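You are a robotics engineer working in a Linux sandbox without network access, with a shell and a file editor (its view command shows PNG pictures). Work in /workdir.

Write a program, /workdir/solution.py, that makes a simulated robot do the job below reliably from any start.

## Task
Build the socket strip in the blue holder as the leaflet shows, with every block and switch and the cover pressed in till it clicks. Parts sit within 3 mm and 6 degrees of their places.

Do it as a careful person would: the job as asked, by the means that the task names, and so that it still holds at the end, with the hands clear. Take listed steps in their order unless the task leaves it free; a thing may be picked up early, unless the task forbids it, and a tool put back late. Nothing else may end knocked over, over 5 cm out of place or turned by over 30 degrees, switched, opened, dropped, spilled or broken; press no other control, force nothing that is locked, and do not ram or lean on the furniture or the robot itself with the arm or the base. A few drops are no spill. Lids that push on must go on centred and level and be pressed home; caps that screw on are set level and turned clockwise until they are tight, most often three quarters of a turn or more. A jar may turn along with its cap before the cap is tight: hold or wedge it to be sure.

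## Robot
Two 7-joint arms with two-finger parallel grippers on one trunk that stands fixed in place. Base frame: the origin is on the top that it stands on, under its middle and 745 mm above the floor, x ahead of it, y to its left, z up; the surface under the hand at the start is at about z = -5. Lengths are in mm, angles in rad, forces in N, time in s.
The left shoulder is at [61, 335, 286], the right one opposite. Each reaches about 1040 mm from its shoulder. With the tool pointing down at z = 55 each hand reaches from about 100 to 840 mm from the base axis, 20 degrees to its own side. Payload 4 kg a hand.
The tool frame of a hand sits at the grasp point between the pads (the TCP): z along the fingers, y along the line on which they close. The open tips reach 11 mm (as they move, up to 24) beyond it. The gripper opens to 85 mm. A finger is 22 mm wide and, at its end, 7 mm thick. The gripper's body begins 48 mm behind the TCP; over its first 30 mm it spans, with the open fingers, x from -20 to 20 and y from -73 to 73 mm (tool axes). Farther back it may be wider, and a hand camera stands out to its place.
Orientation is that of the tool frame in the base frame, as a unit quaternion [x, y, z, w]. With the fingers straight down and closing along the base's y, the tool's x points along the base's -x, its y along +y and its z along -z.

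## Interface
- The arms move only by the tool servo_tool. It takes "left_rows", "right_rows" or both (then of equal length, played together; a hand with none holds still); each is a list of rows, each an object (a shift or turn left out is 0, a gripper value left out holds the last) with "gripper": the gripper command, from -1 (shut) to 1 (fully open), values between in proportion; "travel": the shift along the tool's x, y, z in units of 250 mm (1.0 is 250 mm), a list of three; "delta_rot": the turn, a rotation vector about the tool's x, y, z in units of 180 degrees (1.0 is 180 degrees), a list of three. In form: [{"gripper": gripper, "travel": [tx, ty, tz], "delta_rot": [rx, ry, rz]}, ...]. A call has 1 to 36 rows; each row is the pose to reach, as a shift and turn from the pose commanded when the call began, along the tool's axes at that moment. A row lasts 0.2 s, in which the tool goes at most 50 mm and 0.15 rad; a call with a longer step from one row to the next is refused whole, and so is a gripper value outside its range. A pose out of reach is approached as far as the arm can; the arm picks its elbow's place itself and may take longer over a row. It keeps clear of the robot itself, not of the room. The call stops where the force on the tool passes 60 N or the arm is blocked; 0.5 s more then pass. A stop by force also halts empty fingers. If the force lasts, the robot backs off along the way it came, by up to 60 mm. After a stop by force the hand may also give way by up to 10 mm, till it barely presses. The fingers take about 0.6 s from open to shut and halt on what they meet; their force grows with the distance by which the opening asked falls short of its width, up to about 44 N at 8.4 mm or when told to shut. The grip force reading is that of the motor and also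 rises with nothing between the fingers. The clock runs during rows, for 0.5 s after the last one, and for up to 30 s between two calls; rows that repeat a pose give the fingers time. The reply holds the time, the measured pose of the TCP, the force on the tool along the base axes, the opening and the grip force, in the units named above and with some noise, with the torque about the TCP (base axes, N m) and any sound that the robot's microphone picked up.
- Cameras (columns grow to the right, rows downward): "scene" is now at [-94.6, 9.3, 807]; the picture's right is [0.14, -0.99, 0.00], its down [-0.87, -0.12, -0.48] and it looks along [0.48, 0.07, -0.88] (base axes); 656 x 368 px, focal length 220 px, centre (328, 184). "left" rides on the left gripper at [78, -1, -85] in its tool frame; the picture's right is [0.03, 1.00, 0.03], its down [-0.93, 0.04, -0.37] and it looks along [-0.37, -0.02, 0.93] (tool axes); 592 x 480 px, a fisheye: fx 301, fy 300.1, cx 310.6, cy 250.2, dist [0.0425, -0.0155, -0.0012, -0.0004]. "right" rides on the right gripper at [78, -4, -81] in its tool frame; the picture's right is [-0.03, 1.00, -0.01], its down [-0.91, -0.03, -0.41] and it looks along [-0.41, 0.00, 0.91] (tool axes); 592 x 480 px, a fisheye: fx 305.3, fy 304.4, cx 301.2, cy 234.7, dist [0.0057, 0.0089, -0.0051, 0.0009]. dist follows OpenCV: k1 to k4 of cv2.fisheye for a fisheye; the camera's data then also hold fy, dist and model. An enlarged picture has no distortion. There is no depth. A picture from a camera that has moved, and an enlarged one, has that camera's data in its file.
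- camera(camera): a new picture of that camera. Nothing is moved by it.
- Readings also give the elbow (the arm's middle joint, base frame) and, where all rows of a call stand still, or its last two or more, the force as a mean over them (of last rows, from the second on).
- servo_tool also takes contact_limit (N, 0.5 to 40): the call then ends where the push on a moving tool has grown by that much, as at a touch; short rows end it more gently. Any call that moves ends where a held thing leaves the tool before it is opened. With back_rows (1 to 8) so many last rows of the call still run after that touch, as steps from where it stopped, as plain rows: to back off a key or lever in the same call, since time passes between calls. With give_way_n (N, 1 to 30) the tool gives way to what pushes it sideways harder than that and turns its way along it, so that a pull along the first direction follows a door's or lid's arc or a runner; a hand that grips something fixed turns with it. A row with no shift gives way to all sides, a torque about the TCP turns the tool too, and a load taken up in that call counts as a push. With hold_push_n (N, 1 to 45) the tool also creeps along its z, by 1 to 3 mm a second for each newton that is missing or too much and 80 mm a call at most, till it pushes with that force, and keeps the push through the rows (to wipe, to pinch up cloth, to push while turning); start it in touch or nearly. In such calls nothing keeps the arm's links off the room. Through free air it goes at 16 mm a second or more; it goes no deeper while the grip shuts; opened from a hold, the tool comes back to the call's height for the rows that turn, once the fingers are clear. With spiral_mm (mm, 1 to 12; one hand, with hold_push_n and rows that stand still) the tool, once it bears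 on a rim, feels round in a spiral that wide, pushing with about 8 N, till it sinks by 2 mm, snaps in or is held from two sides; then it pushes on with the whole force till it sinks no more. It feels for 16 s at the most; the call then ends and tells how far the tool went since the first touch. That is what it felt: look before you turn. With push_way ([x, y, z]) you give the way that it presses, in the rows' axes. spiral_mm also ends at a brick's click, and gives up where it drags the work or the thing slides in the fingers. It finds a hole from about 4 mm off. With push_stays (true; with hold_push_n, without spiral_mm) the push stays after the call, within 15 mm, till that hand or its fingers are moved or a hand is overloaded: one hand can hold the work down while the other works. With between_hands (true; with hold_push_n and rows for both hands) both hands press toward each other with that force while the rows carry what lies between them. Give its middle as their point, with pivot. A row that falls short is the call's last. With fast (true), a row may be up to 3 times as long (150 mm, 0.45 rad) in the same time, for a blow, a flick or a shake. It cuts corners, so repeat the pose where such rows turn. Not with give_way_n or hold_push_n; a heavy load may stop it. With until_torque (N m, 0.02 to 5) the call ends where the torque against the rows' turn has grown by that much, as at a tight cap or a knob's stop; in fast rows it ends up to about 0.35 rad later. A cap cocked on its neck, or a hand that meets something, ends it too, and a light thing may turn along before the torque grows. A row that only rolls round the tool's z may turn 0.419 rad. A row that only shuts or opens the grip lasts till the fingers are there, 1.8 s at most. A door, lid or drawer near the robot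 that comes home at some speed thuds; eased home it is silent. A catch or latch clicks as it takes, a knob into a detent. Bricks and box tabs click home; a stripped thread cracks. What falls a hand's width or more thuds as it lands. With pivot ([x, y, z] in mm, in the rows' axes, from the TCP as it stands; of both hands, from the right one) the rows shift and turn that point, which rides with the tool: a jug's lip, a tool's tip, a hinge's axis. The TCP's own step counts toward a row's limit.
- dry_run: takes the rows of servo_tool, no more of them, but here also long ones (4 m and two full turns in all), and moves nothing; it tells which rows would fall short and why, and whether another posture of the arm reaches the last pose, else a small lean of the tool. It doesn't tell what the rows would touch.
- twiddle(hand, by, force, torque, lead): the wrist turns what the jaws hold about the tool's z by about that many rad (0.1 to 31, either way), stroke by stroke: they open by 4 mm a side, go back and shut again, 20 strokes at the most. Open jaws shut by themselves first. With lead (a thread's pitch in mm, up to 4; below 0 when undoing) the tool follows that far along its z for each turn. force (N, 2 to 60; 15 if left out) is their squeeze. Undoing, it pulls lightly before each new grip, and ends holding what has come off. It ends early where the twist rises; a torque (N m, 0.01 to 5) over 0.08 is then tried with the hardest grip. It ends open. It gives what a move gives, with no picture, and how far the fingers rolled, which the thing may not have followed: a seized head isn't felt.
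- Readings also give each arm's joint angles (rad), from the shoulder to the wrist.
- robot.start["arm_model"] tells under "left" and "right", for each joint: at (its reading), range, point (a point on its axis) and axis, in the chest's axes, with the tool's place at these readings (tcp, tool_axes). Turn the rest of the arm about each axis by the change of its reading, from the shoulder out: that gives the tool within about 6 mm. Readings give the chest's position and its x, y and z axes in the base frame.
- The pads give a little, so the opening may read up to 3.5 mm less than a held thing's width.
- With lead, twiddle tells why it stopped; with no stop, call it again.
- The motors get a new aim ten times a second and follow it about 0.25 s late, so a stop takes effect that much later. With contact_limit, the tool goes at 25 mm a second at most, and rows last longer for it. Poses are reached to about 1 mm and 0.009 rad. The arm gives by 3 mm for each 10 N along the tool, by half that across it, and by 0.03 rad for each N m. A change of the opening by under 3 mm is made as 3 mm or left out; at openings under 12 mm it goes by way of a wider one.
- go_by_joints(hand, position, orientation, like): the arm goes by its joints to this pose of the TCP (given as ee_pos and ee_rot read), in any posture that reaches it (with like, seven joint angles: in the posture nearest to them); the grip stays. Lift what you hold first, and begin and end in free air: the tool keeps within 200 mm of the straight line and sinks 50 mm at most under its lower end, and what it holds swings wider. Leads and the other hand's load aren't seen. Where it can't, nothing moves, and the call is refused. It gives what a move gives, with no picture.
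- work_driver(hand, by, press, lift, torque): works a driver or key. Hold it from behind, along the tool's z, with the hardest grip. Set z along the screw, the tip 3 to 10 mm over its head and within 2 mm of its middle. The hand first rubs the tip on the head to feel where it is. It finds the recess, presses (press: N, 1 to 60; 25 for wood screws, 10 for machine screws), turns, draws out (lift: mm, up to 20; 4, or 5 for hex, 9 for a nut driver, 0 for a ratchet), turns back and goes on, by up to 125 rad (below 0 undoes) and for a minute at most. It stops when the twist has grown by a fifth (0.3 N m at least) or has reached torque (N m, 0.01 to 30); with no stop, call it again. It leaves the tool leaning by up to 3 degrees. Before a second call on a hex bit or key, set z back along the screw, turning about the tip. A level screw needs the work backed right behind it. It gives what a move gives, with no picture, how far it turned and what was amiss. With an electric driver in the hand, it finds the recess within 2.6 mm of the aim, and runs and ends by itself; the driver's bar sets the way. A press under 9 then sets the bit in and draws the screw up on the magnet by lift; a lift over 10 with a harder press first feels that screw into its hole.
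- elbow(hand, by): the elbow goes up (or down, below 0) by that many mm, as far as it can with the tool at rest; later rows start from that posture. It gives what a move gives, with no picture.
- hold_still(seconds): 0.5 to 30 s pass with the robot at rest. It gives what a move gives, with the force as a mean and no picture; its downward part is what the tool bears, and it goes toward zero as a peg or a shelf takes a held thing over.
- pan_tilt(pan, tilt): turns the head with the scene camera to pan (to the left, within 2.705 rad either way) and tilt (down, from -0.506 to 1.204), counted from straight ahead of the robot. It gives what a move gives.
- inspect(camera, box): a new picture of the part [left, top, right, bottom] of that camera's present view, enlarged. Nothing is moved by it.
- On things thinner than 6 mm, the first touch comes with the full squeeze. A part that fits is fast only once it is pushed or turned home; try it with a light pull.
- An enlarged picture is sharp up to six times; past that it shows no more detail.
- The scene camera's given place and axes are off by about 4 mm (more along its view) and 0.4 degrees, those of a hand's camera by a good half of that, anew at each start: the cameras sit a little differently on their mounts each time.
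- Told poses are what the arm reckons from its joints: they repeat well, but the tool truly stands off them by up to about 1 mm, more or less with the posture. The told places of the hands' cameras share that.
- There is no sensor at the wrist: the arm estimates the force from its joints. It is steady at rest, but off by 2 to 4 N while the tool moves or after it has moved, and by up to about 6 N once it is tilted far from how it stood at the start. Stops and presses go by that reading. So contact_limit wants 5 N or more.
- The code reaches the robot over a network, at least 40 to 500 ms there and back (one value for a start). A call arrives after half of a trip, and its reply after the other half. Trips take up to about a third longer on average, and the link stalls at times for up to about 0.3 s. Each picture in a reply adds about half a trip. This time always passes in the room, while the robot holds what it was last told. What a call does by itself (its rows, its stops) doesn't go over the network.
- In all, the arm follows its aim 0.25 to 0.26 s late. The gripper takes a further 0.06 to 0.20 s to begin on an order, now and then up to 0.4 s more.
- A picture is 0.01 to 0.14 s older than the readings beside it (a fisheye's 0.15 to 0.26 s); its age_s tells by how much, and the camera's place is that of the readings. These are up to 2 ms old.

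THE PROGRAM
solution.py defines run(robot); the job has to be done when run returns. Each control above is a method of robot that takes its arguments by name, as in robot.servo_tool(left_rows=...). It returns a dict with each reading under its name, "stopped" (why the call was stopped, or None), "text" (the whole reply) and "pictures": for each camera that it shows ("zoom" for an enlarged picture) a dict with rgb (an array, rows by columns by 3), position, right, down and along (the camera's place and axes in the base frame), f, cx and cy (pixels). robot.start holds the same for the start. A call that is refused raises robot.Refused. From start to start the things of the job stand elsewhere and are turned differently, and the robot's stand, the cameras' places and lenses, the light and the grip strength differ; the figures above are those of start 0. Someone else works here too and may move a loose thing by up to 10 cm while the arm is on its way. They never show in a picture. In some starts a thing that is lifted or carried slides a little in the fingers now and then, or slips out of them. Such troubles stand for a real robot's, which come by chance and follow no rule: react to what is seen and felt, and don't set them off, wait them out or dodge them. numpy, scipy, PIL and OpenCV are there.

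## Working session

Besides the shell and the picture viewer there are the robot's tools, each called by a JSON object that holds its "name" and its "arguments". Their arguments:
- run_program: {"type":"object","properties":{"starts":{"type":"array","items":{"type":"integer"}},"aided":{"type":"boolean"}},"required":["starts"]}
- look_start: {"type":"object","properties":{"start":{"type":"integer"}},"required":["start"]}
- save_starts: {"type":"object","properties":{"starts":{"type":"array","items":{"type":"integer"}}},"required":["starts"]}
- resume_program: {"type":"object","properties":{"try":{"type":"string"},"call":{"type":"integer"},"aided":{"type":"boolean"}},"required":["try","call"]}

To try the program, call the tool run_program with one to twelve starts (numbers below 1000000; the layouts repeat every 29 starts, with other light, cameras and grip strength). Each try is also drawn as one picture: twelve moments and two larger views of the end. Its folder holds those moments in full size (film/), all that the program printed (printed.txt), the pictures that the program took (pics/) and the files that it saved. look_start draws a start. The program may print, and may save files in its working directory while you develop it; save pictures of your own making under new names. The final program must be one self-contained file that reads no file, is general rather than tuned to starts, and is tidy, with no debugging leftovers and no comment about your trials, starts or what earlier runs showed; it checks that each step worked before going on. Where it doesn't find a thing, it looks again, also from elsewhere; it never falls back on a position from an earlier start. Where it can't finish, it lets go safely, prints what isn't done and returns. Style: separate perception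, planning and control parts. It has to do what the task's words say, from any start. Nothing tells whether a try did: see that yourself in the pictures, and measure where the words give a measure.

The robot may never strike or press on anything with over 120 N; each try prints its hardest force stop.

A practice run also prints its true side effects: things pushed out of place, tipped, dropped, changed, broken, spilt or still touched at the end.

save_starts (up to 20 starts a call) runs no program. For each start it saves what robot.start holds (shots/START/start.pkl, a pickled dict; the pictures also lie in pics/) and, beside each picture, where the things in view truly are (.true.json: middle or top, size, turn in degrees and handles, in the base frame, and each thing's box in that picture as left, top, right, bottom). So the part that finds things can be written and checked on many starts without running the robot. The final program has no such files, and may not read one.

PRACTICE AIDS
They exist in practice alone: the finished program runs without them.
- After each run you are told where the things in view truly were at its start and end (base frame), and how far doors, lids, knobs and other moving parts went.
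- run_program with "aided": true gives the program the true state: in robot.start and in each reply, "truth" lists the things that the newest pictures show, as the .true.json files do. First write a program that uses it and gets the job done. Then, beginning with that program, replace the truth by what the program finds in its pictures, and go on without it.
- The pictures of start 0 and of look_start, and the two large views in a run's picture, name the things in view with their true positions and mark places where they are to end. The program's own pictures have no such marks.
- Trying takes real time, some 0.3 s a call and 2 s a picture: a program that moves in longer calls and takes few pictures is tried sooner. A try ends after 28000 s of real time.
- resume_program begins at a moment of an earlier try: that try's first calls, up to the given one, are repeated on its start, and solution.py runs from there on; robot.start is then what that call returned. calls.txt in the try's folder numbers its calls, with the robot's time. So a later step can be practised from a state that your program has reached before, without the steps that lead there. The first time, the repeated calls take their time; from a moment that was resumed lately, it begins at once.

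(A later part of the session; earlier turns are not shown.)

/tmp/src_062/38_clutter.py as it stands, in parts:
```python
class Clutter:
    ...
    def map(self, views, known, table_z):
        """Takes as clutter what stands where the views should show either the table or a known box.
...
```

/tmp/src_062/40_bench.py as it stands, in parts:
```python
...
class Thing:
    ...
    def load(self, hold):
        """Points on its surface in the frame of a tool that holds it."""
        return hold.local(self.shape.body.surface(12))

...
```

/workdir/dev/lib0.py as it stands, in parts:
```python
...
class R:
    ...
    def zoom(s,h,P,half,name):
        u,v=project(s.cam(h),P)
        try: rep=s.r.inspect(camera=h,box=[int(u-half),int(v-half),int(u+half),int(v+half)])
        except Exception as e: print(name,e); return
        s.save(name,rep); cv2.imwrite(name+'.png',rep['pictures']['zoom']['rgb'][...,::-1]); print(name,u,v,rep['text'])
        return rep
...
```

{"name": "run_program", "arguments": {"starts": [165,166,167,168,169,170,171,172,173,174,176,177]}}

```text
start 165: the program ran to its end; ended at 1826 s after 1026 calls; force stops 0; side effects: none; picture: runs/063_start165/film.png
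truly, at the start (base frame, mm): brass contact rail middle [307.0, 195.0, 5.0], turned -88.0 degrees; brass contact rail middle [338.0, 196.0, 5.0], turned -88.0 degrees; mains connector middle [553.0, -293.0, 2.0], turned -120.0 degrees; fuse carrier middle [107.0, -185.0, -3.0], turned -59.0 degrees; overload breaker middle [128.0, 82.0, 0.0], turned 25.0 degrees; pilot lamp middle [413.0, -6.0, -3.0], turned -38.0 degrees; red rocker switch middle [347.0, -289.0, -1.0], turned -64.0 degrees; outlet block middle [295.0, 376.0, 7.0], turned 51.0 degrees; yellow rocker switch middle [312.0, -74.0, -1.0], turned -166.0 degrees; outlet block middle [164.0, -62.0, 7.0], turned 180.0 degrees; green rocker switch middle [296.0, -9.0, -1.0], turned 107.0 degrees; outlet block middle [256.0, -177.0, 7.0], turned 74.0 degrees; blue rocker switch middle [402.0, -225.0, -1.0], turned -20.0 degrees; outlet block middle [344.0, -136.0, 7.0], turned 150.0 degrees; charger block middle [149.0, -256.0, 1.0], turned 149.0 degrees; socket strip cover middle [398.0, 207.0, 7.0], turned -94.0 degrees
truly, at the end (base frame, mm): brass contact rail middle [256.0, 194.0, 8.0], turned -88.0 degrees; brass contact rail middle [216.0, 193.0, 8.0], turned -88.0 degrees; mains connector middle [231.0, 346.0, 15.0], turned -88.0 degrees; fuse carrier middle [232.0, 326.0, 15.0], turned 92.0 degrees; overload breaker middle [232.0, 307.0, 16.0], turned 92.0 degrees; pilot lamp middle [233.0, 289.0, 15.0], turned 91.0 degrees; red rocker switch middle [233.0, 273.0, 16.0], turned -89.0 degrees; outlet block middle [240.0, 71.0, 15.0], turned -88.0 degrees; yellow rocker switch middle [235.0, 215.0, 16.0], turned 92.0 degrees; outlet block middle [238.0, 129.0, 15.0], turned -88.0 degrees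; green rocker switch middle [237.0, 158.0, 16.0], turned 91.0 degrees; outlet block middle [234.0, 244.0, 15.0], turned 92.0 degrees; blue rocker switch middle [239.0, 100.0, 16.0], turned -88.0 degrees; outlet block middle [236.0, 186.0, 15.0], turned 92.0 degrees; charger block middle [241.0, 40.0, 15.0], turned -88.0 degrees; socket strip cover middle [236.0, 193.0, 14.0], turned -88.0 degrees
The socket strip is built.

start 166: the program ran to its end; ended at 1413 s after 481 calls; force stops 0; side effects: none; picture: runs/063_start166/film.png
truly, at the start (base frame, mm): brass contact rail middle [373.0, 233.0, 7.0], turned -95.0 degrees; brass contact rail middle [405.0, 230.0, 7.0], turned -95.0 degrees; mains connector middle [87.0, 9.0, 4.0], turned -51.0 degrees; fuse carrier middle [289.0, 4.0, -1.0], turned -136.0 degrees; overload breaker middle [208.0, -97.0, 2.0], turned -179.0 degrees; pilot lamp middle [470.0, -270.0, -1.0], turned -30.0 degrees; red rocker switch middle [152.0, 123.0, 1.0], turned 95.0 degrees; outlet block middle [452.0, 412.0, 10.0], turned -23.0 degrees; yellow rocker switch middle [479.0, -147.0, 1.0], turned -84.0 degrees; outlet block middle [397.0, -174.0, 10.0], turned -124.0 degrees; green rocker switch middle [195.0, -162.0, 1.0], turned -132.0 degrees; outlet block middle [108.0, -215.0, 10.0], turned 65.0 degrees; blue rocker switch middle [302.0, -86.0, 1.0], turned 106.0 degrees; outlet block middle [218.0, 141.0, 10.0], turned -29.0 degrees; charger block middle [372.0, -79.0, 3.0], turned 90.0 degrees; socket strip cover middle [458.0, 151.0, 9.0], turned -93.0 degrees
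truly, at the end (base frame, mm): brass contact rail middle [373.0, 233.0, 7.0], turned -95.0 degrees; brass contact rail middle [413.0, 230.0, 7.0], turned -91.0 degrees; mains connector middle [87.0, 9.0, 4.0], turned -51.0 degrees; fuse carrier middle [289.0, 4.0, -1.0], turned -136.0 degrees; overload breaker middle [208.0, -97.0, 2.0], turned -179.0 degrees; pilot lamp middle [470.0, -270.0, -1.0], turned -30.0 degrees; red rocker switch middle [152.0, 123.0, 1.0], turned 95.0 degrees; outlet block middle [452.0, 412.0, 10.0], turned -23.0 degrees; yellow rocker switch middle [479.0, -147.0, 1.0], turned -84.0 degrees; outlet block middle [397.0, -174.0, 10.0], turned -124.0 degrees; green rocker switch middle [195.0, -162.0, 1.0], turned -132.0 degrees; outlet block middle [108.0, -215.0, 10.0], turned 65.0 degrees; blue rocker switch middle [302.0, -86.0, 1.0], turned 106.0 degrees; outlet block middle [218.0, 141.0, 10.0], turned -29.0 degrees; charger block middle [372.0, -79.0, 3.0], turned 90.0 degrees; socket strip cover middle [458.0, 151.0, 9.0], turned -93.0 degrees
Stopped: no way to bring the rail to its seat.
Not done: rail, rail, mains, fuse, breaker, lamp, outlet, outlet, outlet, outlet, charger, red switch, yellow switch, green switch, blue switch, cover.

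start 167: the program ran to its end; ended at 1907 s after 1014 calls; force stops 0; side effects: none; picture: runs/063_start167/film.png
truly, at the start (base frame, mm): brass contact rail middle [295.0, 280.0, 7.0], turned -91.0 degrees; brass contact rail middle [330.0, 279.0, 7.0], turned -91.0 degrees; mains connector middle [405.0, 4.0, 4.0], turned -147.0 degrees; fuse carrier middle [122.0, 114.0, -1.0], turned 160.0 degrees; overload breaker middle [370.0, 57.0, 2.0], turned 139.0 degrees; pilot lamp middle [230.0, -180.0, -1.0], turned 91.0 degrees; red rocker switch middle [175.0, -86.0, 0.0], turned -129.0 degrees; outlet block middle [373.0, 508.0, 10.0], turned -57.0 degrees; yellow rocker switch middle [313.0, -23.0, 0.0], turned -125.0 degrees; outlet block middle [117.0, -17.0, 10.0], turned 144.0 degrees; green rocker switch middle [298.0, -80.0, 0.0], turned 114.0 degrees; outlet block middle [252.0, -21.0, 10.0], turned 168.0 degrees; blue rocker switch middle [452.0, -173.0, 0.0], turned -162.0 degrees; outlet block middle [310.0, 83.0, 10.0], turned 76.0 degrees; charger block middle [403.0, -90.0, 3.0], turned 85.0 degrees; socket strip cover middle [413.0, 278.0, 9.0], turned -98.0 degrees
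truly, at the end (base frame, mm): brass contact rail middle [203.0, 282.0, 11.0], turned -91.0 degrees; brass contact rail middle [248.0, 281.0, 11.0], turned -91.0 degrees; mains connector middle [229.0, 449.0, 18.0], turned 88.0 degrees; fuse carrier middle [229.0, 427.0, 18.0], turned 89.0 degrees; overload breaker middle [229.0, 407.0, 20.0], turned -90.0 degrees; pilot lamp middle [228.0, 387.0, 18.0], turned 179.0 degrees; red rocker switch middle [227.0, 369.0, 20.0], turned 89.0 degrees; outlet block middle [223.0, 148.0, 19.0], turned -92.0 degrees; yellow rocker switch middle [226.0, 306.0, 20.0], turned -91.0 degrees; outlet block middle [224.0, 211.0, 19.0], turned 89.0 degrees; green rocker switch middle [225.0, 242.0, 21.0], turned -91.0 degrees; outlet block middle [225.0, 274.0, 18.0], turned -91.0 degrees; blue rocker switch middle [223.0, 180.0, 19.0], turned -92.0 degrees; outlet block middle [227.0, 337.0, 18.0], turned 89.0 degrees; charger block middle [222.0, 114.0, 18.0], turned 89.0 degrees; socket strip cover middle [226.0, 282.0, 18.0], turned -91.0 degrees
The socket strip is built.

start 168: the program ran to its end; ended at 2604 s after 1190 calls; force stops 0; side effects: none; picture: runs/063_start168/film.png
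truly, at the start (base frame, mm): brass contact rail middle [338.0, 142.0, 14.0], turned -90.0 degrees; brass contact rail middle [373.0, 142.0, 14.0], turned -90.0 degrees; mains connector middle [145.0, 360.0, 11.0], turned -174.0 degrees; fuse carrier middle [298.0, -251.0, 6.0], turned -178.0 degrees; overload breaker middle [336.0, -170.0, 9.0], turned -125.0 degrees; pilot lamp middle [183.0, -8.0, 6.0], turned -86.0 degrees; red rocker switch middle [518.0, 153.0, 8.0], turned 108.0 degrees; outlet block middle [478.0, -230.0, 17.0], turned -132.0 degrees; yellow rocker switch middle [511.0, -42.0, 8.0], turned 50.0 degrees; outlet block middle [397.0, -131.0, 17.0], turned -30.0 degrees; green rocker switch middle [323.0, -86.0, 8.0], turned -130.0 degrees; outlet block middle [178.0, -143.0, 17.0], turned -116.0 degrees; blue rocker switch middle [457.0, -303.0, 8.0], turned 69.0 degrees; outlet block middle [386.0, -280.0, 17.0], turned 67.0 degrees; charger block middle [237.0, -335.0, 10.0], turned -66.0 degrees; socket strip cover middle [430.0, 108.0, 17.0], turned -90.0 degrees
truly, at the end (base frame, mm): brass contact rail middle [507.0, 227.0, 14.0], turned -80.0 degrees; brass contact rail middle [552.0, 235.0, 14.0], turned -80.0 degrees; mains connector middle [501.0, 397.0, 22.0], turned 100.0 degrees; fuse carrier middle [505.0, 375.0, 21.0], turned 100.0 degrees; overload breaker middle [508.0, 355.0, 23.0], turned 100.0 degrees; pilot lamp middle [512.0, 335.0, 21.0], turned -80.0 degrees; red rocker switch middle [482.0, 150.0, 8.0], turned 91.0 degrees; outlet block middle [478.0, -230.0, 17.0], turned -132.0 degrees; yellow rocker switch middle [511.0, -42.0, 8.0], turned 50.0 degrees; outlet block middle [267.0, 198.0, 21.0], turned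 -86.0 degrees; green rocker switch middle [323.0, -86.0, 8.0], turned -130.0 degrees; outlet block middle [178.0, -143.0, 17.0], turned -116.0 degrees; blue rocker switch middle [457.0, -303.0, 8.0], turned 69.0 degrees; outlet block middle [386.0, -280.0, 17.0], turned 67.0 degrees; charger block middle [237.0, -335.0, 10.0], turned -66.0 degrees; socket strip cover middle [435.0, 113.0, 17.0], turned -92.0 degrees
Stopped: the outlet does not go home.
Not done: outlet, outlet, outlet, outlet, charger, red switch, yellow switch, green switch, blue switch, cover.

start 169: the program ran to its end; ended at 1974 s after 1047 calls; force stops 0; side effects: none; picture: runs/063_start169/film.png
truly, at the start (base frame, mm): brass contact rail middle [303.0, 228.0, 9.0], turned -83.0 degrees; brass contact rail middle [338.0, 232.0, 9.0], turned -83.0 degrees; mains connector middle [387.0, -50.0, 6.0], turned 24.0 degrees; fuse carrier middle [230.0, -44.0, 0.0], turned -65.0 degrees; overload breaker middle [405.0, -258.0, 4.0], turned -139.0 degrees; pilot lamp middle [595.0, -198.0, 0.0], turned -47.0 degrees; red rocker switch middle [416.0, 22.0, 2.0], turned -56.0 degrees; outlet block middle [475.0, 411.0, 12.0], turned -49.0 degrees; yellow rocker switch middle [173.0, -38.0, 2.0], turned 19.0 degrees; outlet block middle [162.0, -100.0, 12.0], turned -36.0 degrees; green rocker switch middle [387.0, -124.0, 2.0], turned 107.0 degrees; outlet block middle [169.0, 27.0, 12.0], turned 72.0 degrees; blue rocker switch middle [175.0, -213.0, 2.0], turned -38.0 degrees; outlet block middle [259.0, -136.0, 12.0], turned 96.0 degrees; charger block middle [279.0, -32.0, 5.0], turned -12.0 degrees; socket strip cover middle [388.0, 266.0, 11.0], turned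 -82.0 degrees
truly, at the end (base frame, mm): brass contact rail middle [212.0, 216.0, 13.0], turned -84.0 degrees; brass contact rail middle [257.0, 222.0, 13.0], turned -83.0 degrees; mains connector middle [215.0, 387.0, 20.0], turned 97.0 degrees; fuse carrier middle [217.0, 365.0, 20.0], turned 96.0 degrees; overload breaker middle [220.0, 345.0, 22.0], turned -84.0 degrees; red rocker switch middle [224.0, 307.0, 22.0], turned 97.0 degrees; outlet block middle [250.0, 85.0, 20.0], turned -83.0 degrees; yellow rocker switch middle [232.0, 243.0, 21.0], turned 96.0 degrees; outlet block middle [243.0, 148.0, 20.0], turned -83.0 degrees; green rocker switch middle [239.0, 180.0, 22.0], turned -83.0 degrees; outlet block middle [228.0, 275.0, 20.0], turned 97.0 degrees; blue rocker switch middle [246.0, 116.0, 21.0], turned -84.0 degrees; outlet block middle [235.0, 212.0, 20.0], turned 97.0 degrees; charger block middle [254.0, 50.0, 20.0], turned -83.0 degrees; socket strip cover middle [234.0, 219.0, 19.0], turned -83.0 degrees; green banded branch middle [351.0, -502.0, 36.0], turned 145.0 degrees
The socket strip is built.

start 170: the program ran to its end; ended at 1711 s after 1060 calls; force stops 0; side effects: none; picture: runs/063_start170/film.png
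truly, at the start (base frame, mm): brass contact rail middle [361.0, 367.0, 8.0], turned -93.0 degrees; brass contact rail middle [393.0, 366.0, 8.0], turned -93.0 degrees; mains connector middle [225.0, 613.0, 5.0], turned -33.0 degrees; fuse carrier middle [100.0, 15.0, 0.0], turned 9.0 degrees; overload breaker middle [93.0, -59.0, 3.0], turned -167.0 degrees; pilot lamp middle [229.0, -66.0, 0.0], turned -16.0 degrees; red rocker switch middle [327.0, -114.0, 1.0], turned -153.0 degrees; outlet block middle [146.0, 244.0, 10.0], turned 39.0 degrees; yellow rocker switch middle [358.0, 181.0, 1.0], turned 7.0 degrees; outlet block middle [312.0, 29.0, 10.0], turned -25.0 degrees; green rocker switch middle [329.0, 90.0, 1.0], turned 102.0 degrees; outlet block middle [421.0, 119.0, 10.0], turned 132.0 degrees; blue rocker switch middle [489.0, 50.0, 1.0], turned 175.0 degrees; outlet block middle [268.0, 89.0, 10.0], turned -81.0 degrees; charger block middle [502.0, 113.0, 4.0], turned -60.0 degrees; socket strip cover middle [465.0, 369.0, 10.0], turned -85.0 degrees
truly, at the end (base frame, mm): brass contact rail middle [311.0, 370.0, 11.0], turned -93.0 degrees; brass contact rail middle [269.0, 371.0, 11.0], turned -93.0 degrees; mains connector middle [297.0, 527.0, 18.0], turned -93.0 degrees; fuse carrier middle [296.0, 506.0, 19.0], turned -92.0 degrees; overload breaker middle [295.0, 488.0, 19.0], turned -93.0 degrees; pilot lamp middle [294.0, 469.0, 19.0], turned -93.0 degrees; red rocker switch middle [293.0, 452.0, 20.0], turned 88.0 degrees; outlet block middle [290.0, 363.0, 18.0], turned 88.0 degrees; yellow rocker switch middle [291.0, 393.0, 19.0], turned -92.0 degrees; outlet block middle [287.0, 304.0, 18.0], turned 88.0 degrees; green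 rocker switch middle [288.0, 334.0, 19.0], turned -92.0 degrees; outlet block middle [284.0, 245.0, 18.0], turned 88.0 degrees; blue rocker switch middle [286.0, 275.0, 19.0], turned 88.0 degrees; outlet block middle [292.0, 422.0, 18.0], turned -92.0 degrees; charger block middle [283.0, 213.0, 18.0], turned 87.0 degrees; socket strip cover middle [290.0, 370.0, 18.0], turned -93.0 degrees
The socket strip is built.

start 171: the program ran to its end; ended at 1666 s after 1037 calls; force stops 0; side effects: none; picture: runs/063_start171/film.png
truly, at the start (base frame, mm): brass contact rail middle [343.0, 265.0, 5.0], turned -92.0 degrees; brass contact rail middle [375.0, 263.0, 5.0], turned -92.0 degrees; mains connector middle [270.0, -23.0, 2.0], turned -170.0 degrees; fuse carrier middle [47.0, 178.0, -3.0], turned -81.0 degrees; overload breaker middle [137.0, -34.0, 0.0], turned 114.0 degrees; pilot lamp middle [427.0, 6.0, -3.0], turned -165.0 degrees; red rocker switch middle [377.0, 37.0, -1.0], turned 105.0 degrees; outlet block middle [380.0, 454.0, 8.0], turned 44.0 degrees; yellow rocker switch middle [276.0, -110.0, -1.0], turned -124.0 degrees; outlet block middle [187.0, -107.0, 8.0], turned 161.0 degrees; green rocker switch middle [363.0, -191.0, -1.0], turned -66.0 degrees; outlet block middle [131.0, 60.0, 8.0], turned 99.0 degrees; blue rocker switch middle [311.0, -155.0, -1.0], turned 109.0 degrees; outlet block middle [110.0, -146.0, 8.0], turned -171.0 degrees; charger block middle [459.0, -80.0, 1.0], turned -2.0 degrees; socket strip cover middle [470.0, 245.0, 7.0], turned -91.0 degrees
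truly, at the end (base frame, mm): brass contact rail middle [294.0, 267.0, 9.0], turned -92.0 degrees; brass contact rail middle [252.0, 268.0, 9.0], turned -92.0 degrees; mains connector middle [279.0, 424.0, 16.0], turned 87.0 degrees; fuse carrier middle [278.0, 404.0, 16.0], turned -93.0 degrees; overload breaker middle [278.0, 385.0, 17.0], turned 87.0 degrees; pilot lamp middle [277.0, 366.0, 16.0], turned -93.0 degrees; red rocker switch middle [276.0, 349.0, 17.0], turned 87.0 degrees; outlet block middle [275.0, 320.0, 16.0], turned 88.0 degrees; yellow rocker switch middle [274.0, 290.0, 17.0], turned -93.0 degrees; outlet block middle [270.0, 201.0, 16.0], turned -92.0 degrees; green rocker switch middle [271.0, 231.0, 17.0], turned -93.0 degrees; outlet block middle [268.0, 142.0, 16.0], turned 87.0 degrees; blue rocker switch middle [269.0, 172.0, 17.0], turned -93.0 degrees; outlet block middle [272.0, 260.0, 16.0], turned -93.0 degrees; charger block middle [266.0, 110.0, 16.0], turned 87.0 degrees; socket strip cover middle [273.0, 268.0, 15.0], turned -92.0 degrees
The socket strip is built.

start 172: the program ran to its end; ended at 2005 s after 1010 calls; force stops 0; side effects: none; picture: runs/063_start172/film.png
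truly, at the start (base frame, mm): brass contact rail middle [347.0, 143.0, 12.0], turned -94.0 degrees; brass contact rail middle [382.0, 141.0, 12.0], turned -94.0 degrees; mains connector middle [336.0, -180.0, 9.0], turned -128.0 degrees; fuse carrier middle [300.0, -287.0, 4.0], turned 85.0 degrees; overload breaker middle [369.0, -38.0, 7.0], turned -101.0 degrees; pilot lamp middle [439.0, -61.0, 4.0], turned -124.0 degrees; red rocker switch middle [250.0, -326.0, 6.0], turned 66.0 degrees; outlet block middle [365.0, 386.0, 15.0], turned 64.0 degrees; yellow rocker switch middle [92.0, -24.0, 6.0], turned -12.0 degrees; outlet block middle [590.0, -273.0, 15.0], turned -143.0 degrees; green rocker switch middle [288.0, -128.0, 6.0], turned -8.0 degrees; outlet block middle [112.0, -167.0, 15.0], turned -63.0 degrees; blue rocker switch middle [209.0, -285.0, 6.0], turned -18.0 degrees; outlet block middle [389.0, -281.0, 15.0], turned 61.0 degrees; charger block middle [410.0, -125.0, 8.0], turned -142.0 degrees; socket strip cover middle [437.0, 169.0, 15.0], turned -94.0 degrees
truly, at the end (base frame, mm): brass contact rail middle [255.0, 150.0, 17.0], turned -94.0 degrees; brass contact rail middle [301.0, 146.0, 17.0], turned -94.0 degrees; mains connector middle [290.0, 317.0, 24.0], turned 86.0 degrees; fuse carrier middle [288.0, 295.0, 24.0], turned 86.0 degrees; overload breaker middle [287.0, 274.0, 25.0], turned -94.0 degrees; pilot lamp middle [285.0, 254.0, 24.0], turned -94.0 degrees; red rocker switch middle [284.0, 236.0, 25.0], turned -94.0 degrees; outlet block middle [277.0, 140.0, 24.0], turned 86.0 degrees; yellow rocker switch middle [279.0, 172.0, 26.0], turned -94.0 degrees; outlet block middle [268.0, 13.0, 24.0], turned -94.0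 degrees; green rocker switch middle [275.0, 109.0, 25.0], turned -94.0 degrees; outlet block middle [282.0, 204.0, 24.0], turned -94.0 degrees; blue rocker switch middle [270.0, 45.0, 25.0], turned -95.0 degrees; outlet block middle [272.0, 77.0, 24.0], turned 86.0 degrees; charger block middle [265.0, -22.0, 24.0], turned 86.0 degrees; socket strip cover middle [278.0, 148.0, 23.0], turned -94.0 degrees
The socket strip is built.

start 173: the program ran to its end; ended at 2288 s after 1315 calls; force stops 0; side effects: none; picture: runs/063_start173/film.png
truly, at the start (base frame, mm): brass contact rail middle [260.0, 435.0, 6.0], turned -84.0 degrees; brass contact rail middle [292.0, 439.0, 6.0], turned -84.0 degrees; mains connector middle [261.0, 624.0, 3.0], turned -78.0 degrees; fuse carrier middle [160.0, 209.0, -1.0], turned -42.0 degrees; overload breaker middle [255.0, 124.0, 2.0], turned 20.0 degrees; pilot lamp middle [210.0, 104.0, -1.0], turned -56.0 degrees; red rocker switch middle [48.0, 130.0, 0.0], turned 82.0 degrees; outlet block middle [204.0, 47.0, 9.0], turned -149.0 degrees; yellow rocker switch middle [445.0, 53.0, 0.0], turned -151.0 degrees; outlet block middle [403.0, 198.0, 9.0], turned 111.0 degrees; green rocker switch middle [381.0, 104.0, 0.0], turned 8.0 degrees; outlet block middle [431.0, -46.0, 9.0], turned -58.0 degrees; blue rocker switch middle [102.0, -2.0, 0.0], turned 53.0 degrees; outlet block middle [301.0, 183.0, 9.0], turned 6.0 degrees; charger block middle [226.0, 161.0, 3.0], turned -171.0 degrees; socket strip cover middle [359.0, 451.0, 9.0], turned -81.0 degrees
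truly, at the end (base frame, mm): brass contact rail middle [169.0, 426.0, 10.0], turned -84.0 degrees; brass contact rail middle [211.0, 430.0, 10.0], turned -84.0 degrees; mains connector middle [174.0, 584.0, 17.0], turned -84.0 degrees; fuse carrier middle [176.0, 564.0, 17.0], turned 96.0 degrees; overload breaker middle [178.0, 545.0, 18.0], turned -84.0 degrees; pilot lamp middle [180.0, 526.0, 17.0], turned -84.0 degrees; red rocker switch middle [182.0, 510.0, 18.0], turned -84.0 degrees; outlet block middle [191.0, 421.0, 17.0], turned -84.0 degrees; yellow rocker switch middle [188.0, 451.0, 18.0], turned 97.0 degrees; outlet block middle [185.0, 480.0, 18.0], turned 96.0 degrees; green rocker switch middle [194.0, 392.0, 18.0], turned -84.0 degrees; outlet block middle [197.0, 363.0, 17.0], turned -84.0 degrees; outlet block middle [203.0, 304.0, 17.0], turned 96.0 degrees; charger block middle [206.0, 272.0, 18.0], turned -84.0 degrees; socket strip cover middle [190.0, 429.0, 16.0], turned -84.0 degrees; red glazed pot middle [317.0, -530.0, 16.0], turned -133.0 degrees
The socket strip is built.

start 174: the program ran to its end; ended at 2626 s after 1001 calls; force stops 0; side effects: ps base tipped; picture: runs/063_start174/film.png
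truly, at the start (base frame, mm): brass contact rail middle [342.0, 380.0, 8.0], turned -92.0 degrees; brass contact rail middle [374.0, 379.0, 8.0], turned -92.0 degrees; mains connector middle [399.0, 567.0, 5.0], turned -165.0 degrees; fuse carrier middle [393.0, 150.0, 0.0], turned -99.0 degrees; overload breaker middle [470.0, 101.0, 3.0], turned -153.0 degrees; pilot lamp middle [485.0, -109.0, 0.0], turned -103.0 degrees; red rocker switch middle [334.0, 207.0, 2.0], turned -47.0 degrees; outlet block middle [68.0, 111.0, 11.0], turned -10.0 degrees; yellow rocker switch middle [379.0, -64.0, 2.0], turned -51.0 degrees; outlet block middle [148.0, -165.0, 11.0], turned -98.0 degrees; green rocker switch middle [400.0, -137.0, 2.0], turned 53.0 degrees; outlet block middle [133.0, 141.0, 11.0], turned -52.0 degrees; blue rocker switch middle [465.0, 8.0, 2.0], turned 140.0 degrees; outlet block middle [225.0, -19.0, 11.0], turned -11.0 degrees; charger block middle [222.0, 77.0, 4.0], turned 39.0 degrees; socket strip cover middle [460.0, 321.0, 10.0], turned -88.0 degrees
truly, at the end (base frame, mm): brass contact rail middle [190.0, 365.0, 1.0], turned 40.0 degrees; brass contact rail middle [375.0, 379.0, 8.0], turned -92.0 degrees; mains connector middle [399.0, 567.0, 5.0], turned -165.0 degrees; fuse carrier middle [393.0, 150.0, 0.0], turned -99.0 degrees; overload breaker middle [470.0, 101.0, 3.0], turned -153.0 degrees; pilot lamp middle [485.0, -109.0, 0.0], turned -103.0 degrees; red rocker switch middle [334.0, 207.0, 2.0], turned -47.0 degrees; outlet block middle [68.0, 111.0, 11.0], turned -10.0 degrees; yellow rocker switch middle [379.0, -64.0, 2.0], turned -51.0 degrees; outlet block middle [148.0, -165.0, 11.0], turned -98.0 degrees;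 green rocker switch middle [400.0, -137.0, 2.0], turned 53.0 degrees; outlet block middle [133.0, 141.0, 11.0], turned -52.0 degrees; blue rocker switch middle [465.0, 8.0, 2.0], turned 140.0 degrees; outlet block middle [225.0, -19.0, 11.0], turned -11.0 degrees; charger block middle [222.0, 77.0, 4.0], turned 39.0 degrees; socket strip cover middle [460.0, 321.0, 10.0], turned -88.0 degrees
Stopped: the fingers missed the rail.
Not done: rail, rail, mains, fuse, breaker, lamp, outlet, outlet, outlet, outlet, charger, red switch, yellow switch, green switch, blue switch, cover.

start 176: the program ran to its end; ended at 1733 s after 1065 calls; force stops 0; side effects: none; picture: runs/063_start176/film.png
truly, at the start (base frame, mm): brass contact rail middle [335.0, 375.0, 5.0], turned -95.0 degrees; brass contact rail middle [369.0, 372.0, 5.0], turned -95.0 degrees; mains connector middle [259.0, 12.0, 2.0], turned 93.0 degrees; fuse carrier middle [201.0, 99.0, -3.0], turned 175.0 degrees; overload breaker middle [431.0, -59.0, 0.0], turned -179.0 degrees; pilot lamp middle [143.0, -86.0, -3.0], turned -152.0 degrees; red rocker switch middle [325.0, -101.0, -1.0], turned -99.0 degrees; outlet block middle [502.0, 401.0, 8.0], turned -8.0 degrees; yellow rocker switch middle [376.0, 110.0, -1.0], turned 105.0 degrees; outlet block middle [19.0, 145.0, 8.0], turned -100.0 degrees; green rocker switch middle [312.0, 83.0, -1.0], turned 38.0 degrees; outlet block middle [459.0, -216.0, 8.0], turned 100.0 degrees; blue rocker switch middle [462.0, 14.0, -1.0], turned 50.0 degrees; outlet block middle [427.0, 147.0, 8.0], turned -51.0 degrees; charger block middle [531.0, -95.0, 1.0], turned 138.0 degrees; socket strip cover middle [426.0, 387.0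, 8.0], turned -92.0 degrees
truly, at the end (base frame, mm): brass contact rail middle [288.0, 379.0, 9.0], turned -95.0 degrees; brass contact rail middle [242.0, 382.0, 9.0], turned -95.0 degrees; mains connector middle [279.0, 549.0, 17.0], turned 85.0 degrees; fuse carrier middle [277.0, 527.0, 17.0], turned 86.0 degrees; overload breaker middle [275.0, 507.0, 18.0], turned -95.0 degrees; red rocker switch middle [272.0, 468.0, 18.0], turned -94.0 degrees; outlet block middle [264.0, 373.0, 17.0], turned 85.0 degrees; yellow rocker switch middle [267.0, 405.0, 19.0], turned -94.0 degrees; outlet block middle [259.0, 309.0, 17.0], turned -95.0 degrees; green rocker switch middle [262.0, 341.0, 19.0], turned -94.0 degrees; outlet block middle [254.0, 246.0, 17.0], turned -94.0 degrees; blue rocker switch middle [257.0, 278.0, 18.0], turned -95.0 degrees; outlet block middle [270.0, 436.0, 17.0], turned -94.0 degrees; charger block middle [252.0, 211.0, 17.0], turned 85.0 degrees; socket strip cover middle [265.0, 381.0, 16.0], turned -95.0 degrees; red glazed pot middle [233.0, -506.0, 13.0], turned -74.0 degrees
The socket strip is built.

start 177: the program ran to its end; ended at 1680 s after 1025 calls; force stops 0; side effects: none; picture: runs/063_start177/film.png
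truly, at the start (base frame, mm): brass contact rail middle [344.0, 375.0, 14.0], turned -90.0 degrees; brass contact rail middle [379.0, 375.0, 14.0], turned -90.0 degrees; mains connector middle [314.0, 63.0, 11.0], turned -177.0 degrees; fuse carrier middle [125.0, 259.0, 6.0], turned 95.0 degrees; overload breaker middle [329.0, -5.0, 9.0], turned -92.0 degrees; pilot lamp middle [189.0, 211.0, 6.0], turned -130.0 degrees; red rocker switch middle [415.0, 179.0, 7.0], turned 42.0 degrees; outlet block middle [349.0, 592.0, 17.0], turned -36.0 degrees; yellow rocker switch middle [465.0, 34.0, 7.0], turned 62.0 degrees; outlet block middle [107.0, 77.0, 17.0], turned -179.0 degrees; green rocker switch middle [410.0, 122.0, 7.0], turned -162.0 degrees; outlet block middle [473.0, -236.0, 17.0], turned -148.0 degrees; blue rocker switch middle [197.0, 109.0, 7.0], turned -113.0 degrees; outlet block middle [247.0, -1.0, 17.0], turned -82.0 degrees; charger block middle [331.0, 140.0, 10.0], turned -144.0 degrees; socket strip cover middle [466.0, 411.0, 16.0], turned -96.0 degrees
truly, at the end (base frame, mm): brass contact rail middle [297.0, 374.0, 18.0], turned -90.0 degrees; brass contact rail middle [252.0, 376.0, 18.0], turned 90.0 degrees; mains connector middle [276.0, 544.0, 25.0], turned 90.0 degrees; fuse carrier middle [276.0, 522.0, 25.0], turned 88.0 degrees; overload breaker middle [275.0, 502.0, 27.0], turned 89.0 degrees; pilot lamp middle [275.0, 482.0, 25.0], turned -90.0 degrees; red rocker switch middle [275.0, 463.0, 27.0], turned 90.0 degrees; outlet block middle [274.0, 239.0, 25.0], turned -90.0 degrees; yellow rocker switch middle [275.0, 399.0, 27.0], turned -91.0 degrees; outlet block middle [275.0, 431.0, 26.0], turned -90.0 degrees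; green rocker switch middle [274.0, 335.0, 27.0], turned 90.0 degrees; outlet block middle [274.0, 303.0, 25.0], turned -91.0 degrees; blue rocker switch middle [274.0, 271.0, 27.0], turned 90.0 degrees; outlet block middle [274.0, 367.0, 25.0], turned -90.0 degrees; charger block middle [273.0, 205.0, 25.0], turned 90.0 degrees; socket strip cover middle [274.0, 375.0, 25.0], turned -90.0 degrees
The socket strip is built.
```

```bash
cd /workdir; ls runs/063_start166 | head; head -5 runs/063_start166/calls.txt | cut -c1-250; for s in 166 174; do echo == $s; grep -n -i "stopp\|heard\|refus" runs/063_start$s/calls.txt | cut -c1-200 | head -12; done
```

```text
calls.txt
film
film.png
pics
printed.txt
solution.py
1 0.2 s camera
2 0.5 s camera
3 2.1 s servo_tool
4 3.8 s servo_tool
5 5.3 s pan_tilt
== 166
== 174
```

View /workdir/runs/063_start174/film.png

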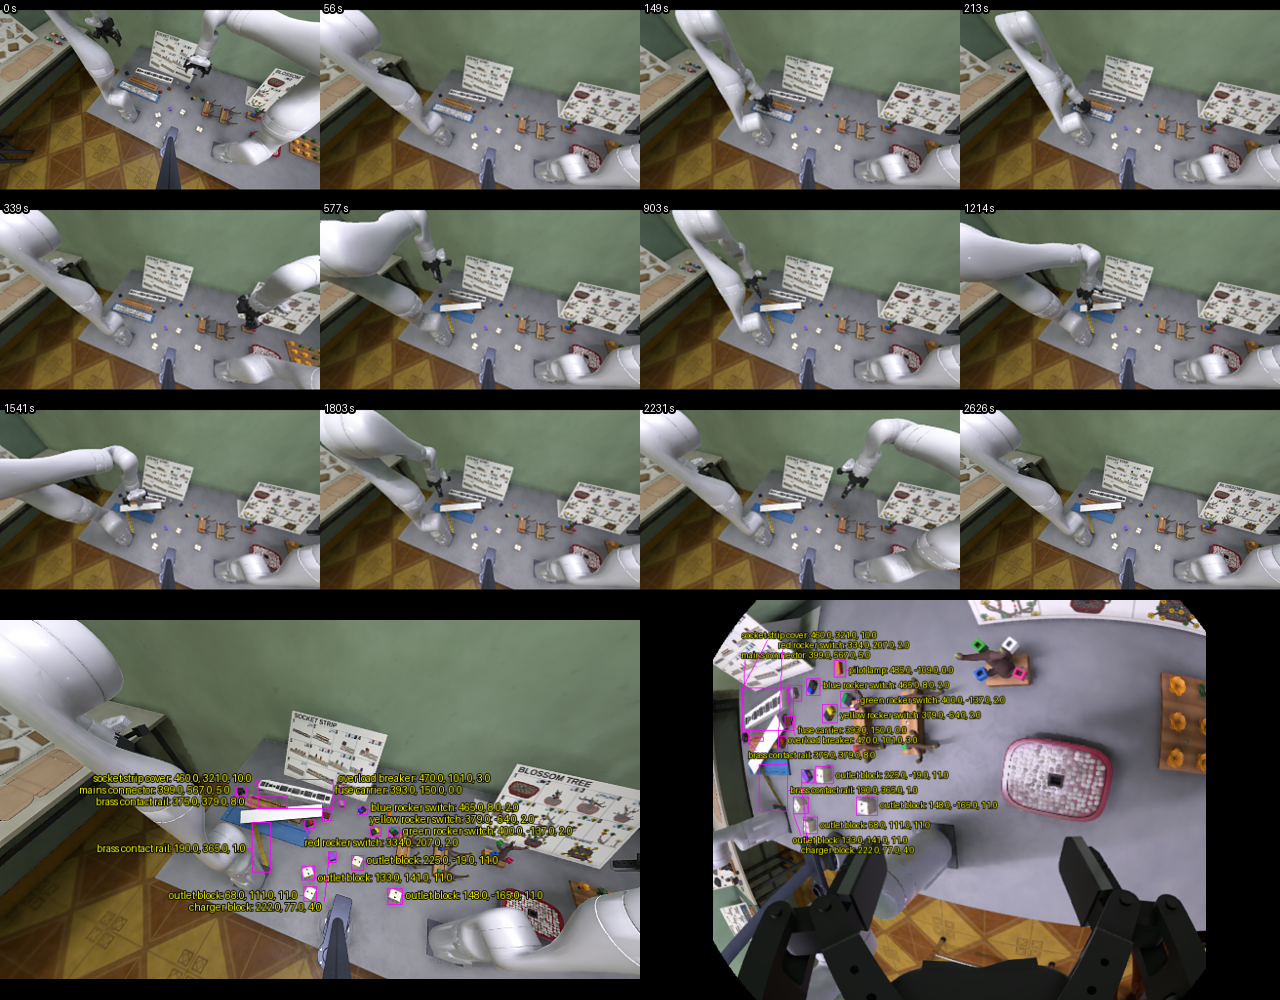

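```bash
cd /workdir && cat dev/zooms.py; cat > dev/calls.sh <<'EOF'
#!/bin/bash
# compact call list: RUN from to
sed -n "$2,$3p" /workdir/runs/$1/calls.txt | awk '{n=$4; sub(/servo_tool/,"S",n); sub(/go_by_joints/,"J",n); sub(/hold_still/,"h",n); sub(/inspect/,"I",n); if(n!="h") printf "%s:%s@%d ", $1, n, $2}'; echo
EOF
bash dev/calls.sh 063_start174 40 300; ls runs/063_start174/pics | head -40 | tr '\n' ' '
```

```text
import cv2,glob,numpy as np,sys
fs=sorted(glob.glob(f'/workdir/runs/{sys.argv[1]}/pics/*zoom*.png'),key=lambda f:int(f.split('/')[-1].split('_')[0]))[-int(sys.argv[2]):]
ims=[cv2.resize(cv2.imread(f),(480,480)) for f in fs]; cv2.imwrite('/tmp/m.png',np.hstack(ims))
40:J@100 42:I@102 43:J@133 44:S@134 45:S@136 46:S@138 47:S@139 48:S@140 49:S@141 50:S@143 51:S@145 52:S@147 53:S@149 54:S@150 55:J@161 56:S@163 58:I@164 59:J@172 60:S@173 62:I@175 64:I@176 66:I@178 67:S@180 68:S@181 69:S@184 70:S@185 71:S@187 72:J@192 74:I@193 76:I@195 78:I@197 80:I@198 82:I@200 84:I@202 85:S@203 86:S@206 87:S@207 88:S@208 89:S@210 90:S@212 91:S@213 92:S@215 93:S@216 94:J@217 95:S@219 96:S@220 97:S@222 98:S@224 99:S@226 100:S@228 101:S@230 102:S@231 103:S@233 104:S@235 105:J@240 106:J@246 107:S@247 108:S@249 109:S@251 110:S@253 111:S@255 112:S@256 113:S@258 114:S@260 115:S@262 116:S@263 117:S@265 118:S@267 119:S@271 120:S@273 121:S@274 122:J@276 123:S@276 124:S@278 125:S@280 126:S@282 127:S@284 128:S@285 129:S@287 130:S@289 131:S@291 132:S@293 133:S@294 134:S@296 135:S@300 136:S@302 137:S@304 138:J@315 139:J@321 141:I@322 142:J@332 144:I@333 145:J@337 147:I@338 148:J@349 150:I@350 151:J@352 152:J@357 154:I@359 155:J@371 157:I@372 158:J@377 160:I@379 161:J@389 163:I@391 164:J@394 166:I@395 167:J@404 168:S@406 170:I@408 171:J@409 172:S@410 174:I@412 175:J@414 176:S@415 178:I@417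 179:J@420 180:S@421 182:I@423 183:J@454 184:S@455 186:I@457 188:I@458 190:I@460 191:S@462 192:S@463 193:S@465 194:S@467 195:S@468 196:S@469 197:S@471 198:S@472 199:J@474 201:I@476 203:I@477 205:I@479 207:I@481 209:I@483 211:I@484 212:S@486 213:S@488 214:S@490 215:S@498 216:S@498 217:S@500 218:S@501 219:J@507 220:J@512 222:I@514 223:J@524 225:I@526 226:J@530 228:I@532 229:J@539 231:I@540 232:J@542 233:J@548 235:I@550 236:J@560 238:I@561 239:J@564 241:I@566 242:J@576 244:I@578 245:J@582 247:I@583 248:J@592 249:S@594 251:I@595 252:J@598 253:S@599 255:I@601 256:J@604 257:S@605 259:I@607 260:J@610 261:S@611 263:I@613 264:J@633 265:S@634 267:I@636 268:J@638 269:S@639 271:I@641 272:J@645 273:S@646 275:I@647 276:J@664 277:S@665 279:I@666 280:J@670 281:S@671 283:I@672 284:J@675 285:S@676 287:I@677 288:J@689 289:S@690 291:I@691 292:J@709 293:S@709 295:I@711 296:J@715 297:S@716 299:I@717 300:J@720 
000_left.json 000_left.png 000_right.json 000_right.png 000_scene.json 000_scene.png 001_left.json 001_left.png 002_right.json 002_right.png 007_scene.json 007_scene.png 009_scene.json 009_scene.png 016_zoom.json 016_zoom.png 018_zoom.json 018_zoom.png 022_zoom.json 022_zoom.png 026_zoom.json 026_zoom.png 030_zoom.json 030_zoom.png 035_zoom.json 035_zoom.png 037_zoom.json 037_zoom.png 041_zoom.json 041_zoom.png 045_zoom.json 045_zoom.png 049_zoom.json 049_zoom.png 053_zoom.json 053_zoom.png 073_zoom.json 073_zoom.png 078_zoom.json 078_zoom.png 
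```

```bash
cd /workdir && cat > dev/callpics.py <<'EOF'
# pictures taken by given inspect calls: RUN size cols call call ...
import cv2,glob,numpy as np,sys,json
run,size,cols=sys.argv[1],int(sys.argv[2]),int(sys.argv[3])
fs=sorted(glob.glob(f'/workdir/runs/{run}/pics/*zoom.png'),key=lambda f:int(f.split('/')[-1].split('_')[0]))
cs=[int(l.split()[0]) for l in open(f'/workdir/runs/{run}/calls.txt') if 'inspect' in l]
print(len(fs),len(cs)); m=dict(zip(cs,fs)); ims=[]
for c in map(int,sys.argv[4:]):
    im=cv2.resize(cv2.imread(m[c]),(size,size),interpolation=cv2.INTER_AREA); cv2.putText(im,str(c),(4,20),0,.7,(0,0,255),2); ims.append(im)
    print(c,m[c].split('/')[-1],json.load(open(m[c][:-3]+'json')).get('position'))
ims+=[ims[0]*0]*(-len(ims)%cols)
cv2.imwrite('/tmp/m.png',np.vstack([np.hstack(ims[i:i+cols]) for i in range(0,len(ims),cols)]))
EOF
python dev/callpics.py 063_start174 400 4 74 76 78 80 82 84 170 174 178 182 186 188 190 201 203 205
```

```text
251 251
74 092_zoom.png [260.5, 494.7, 162.6]
76 094_zoom.png [260.5, 494.7, 162.6]
78 096_zoom.png [260.5, 494.7, 162.6]
80 098_zoom.png [260.5, 494.7, 162.6]
82 100_zoom.png [260.5, 494.7, 162.6]
84 102_zoom.png [260.5, 494.7, 162.6]
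170 201_zoom.png [218.5, 300.3, 279.7]
174 205_zoom.png [277.7, 300.3, 279.8]
178 209_zoom.png [331.5, 410.9, 281.1]
182 213_zoom.png [214.6, 480.2, 338.0]
186 218_zoom.png [245.1, 498.4, 143.3]
188 220_zoom.png [245.1, 498.4, 143.4]
190 222_zoom.png [245.1, 498.4, 143.4]
201 233_zoom.png [259.9, 503.5, 147.9]
203 235_zoom.png [259.9, 503.5, 147.9]
205 238_zoom.png [259.9, 503.5, 147.9]
```

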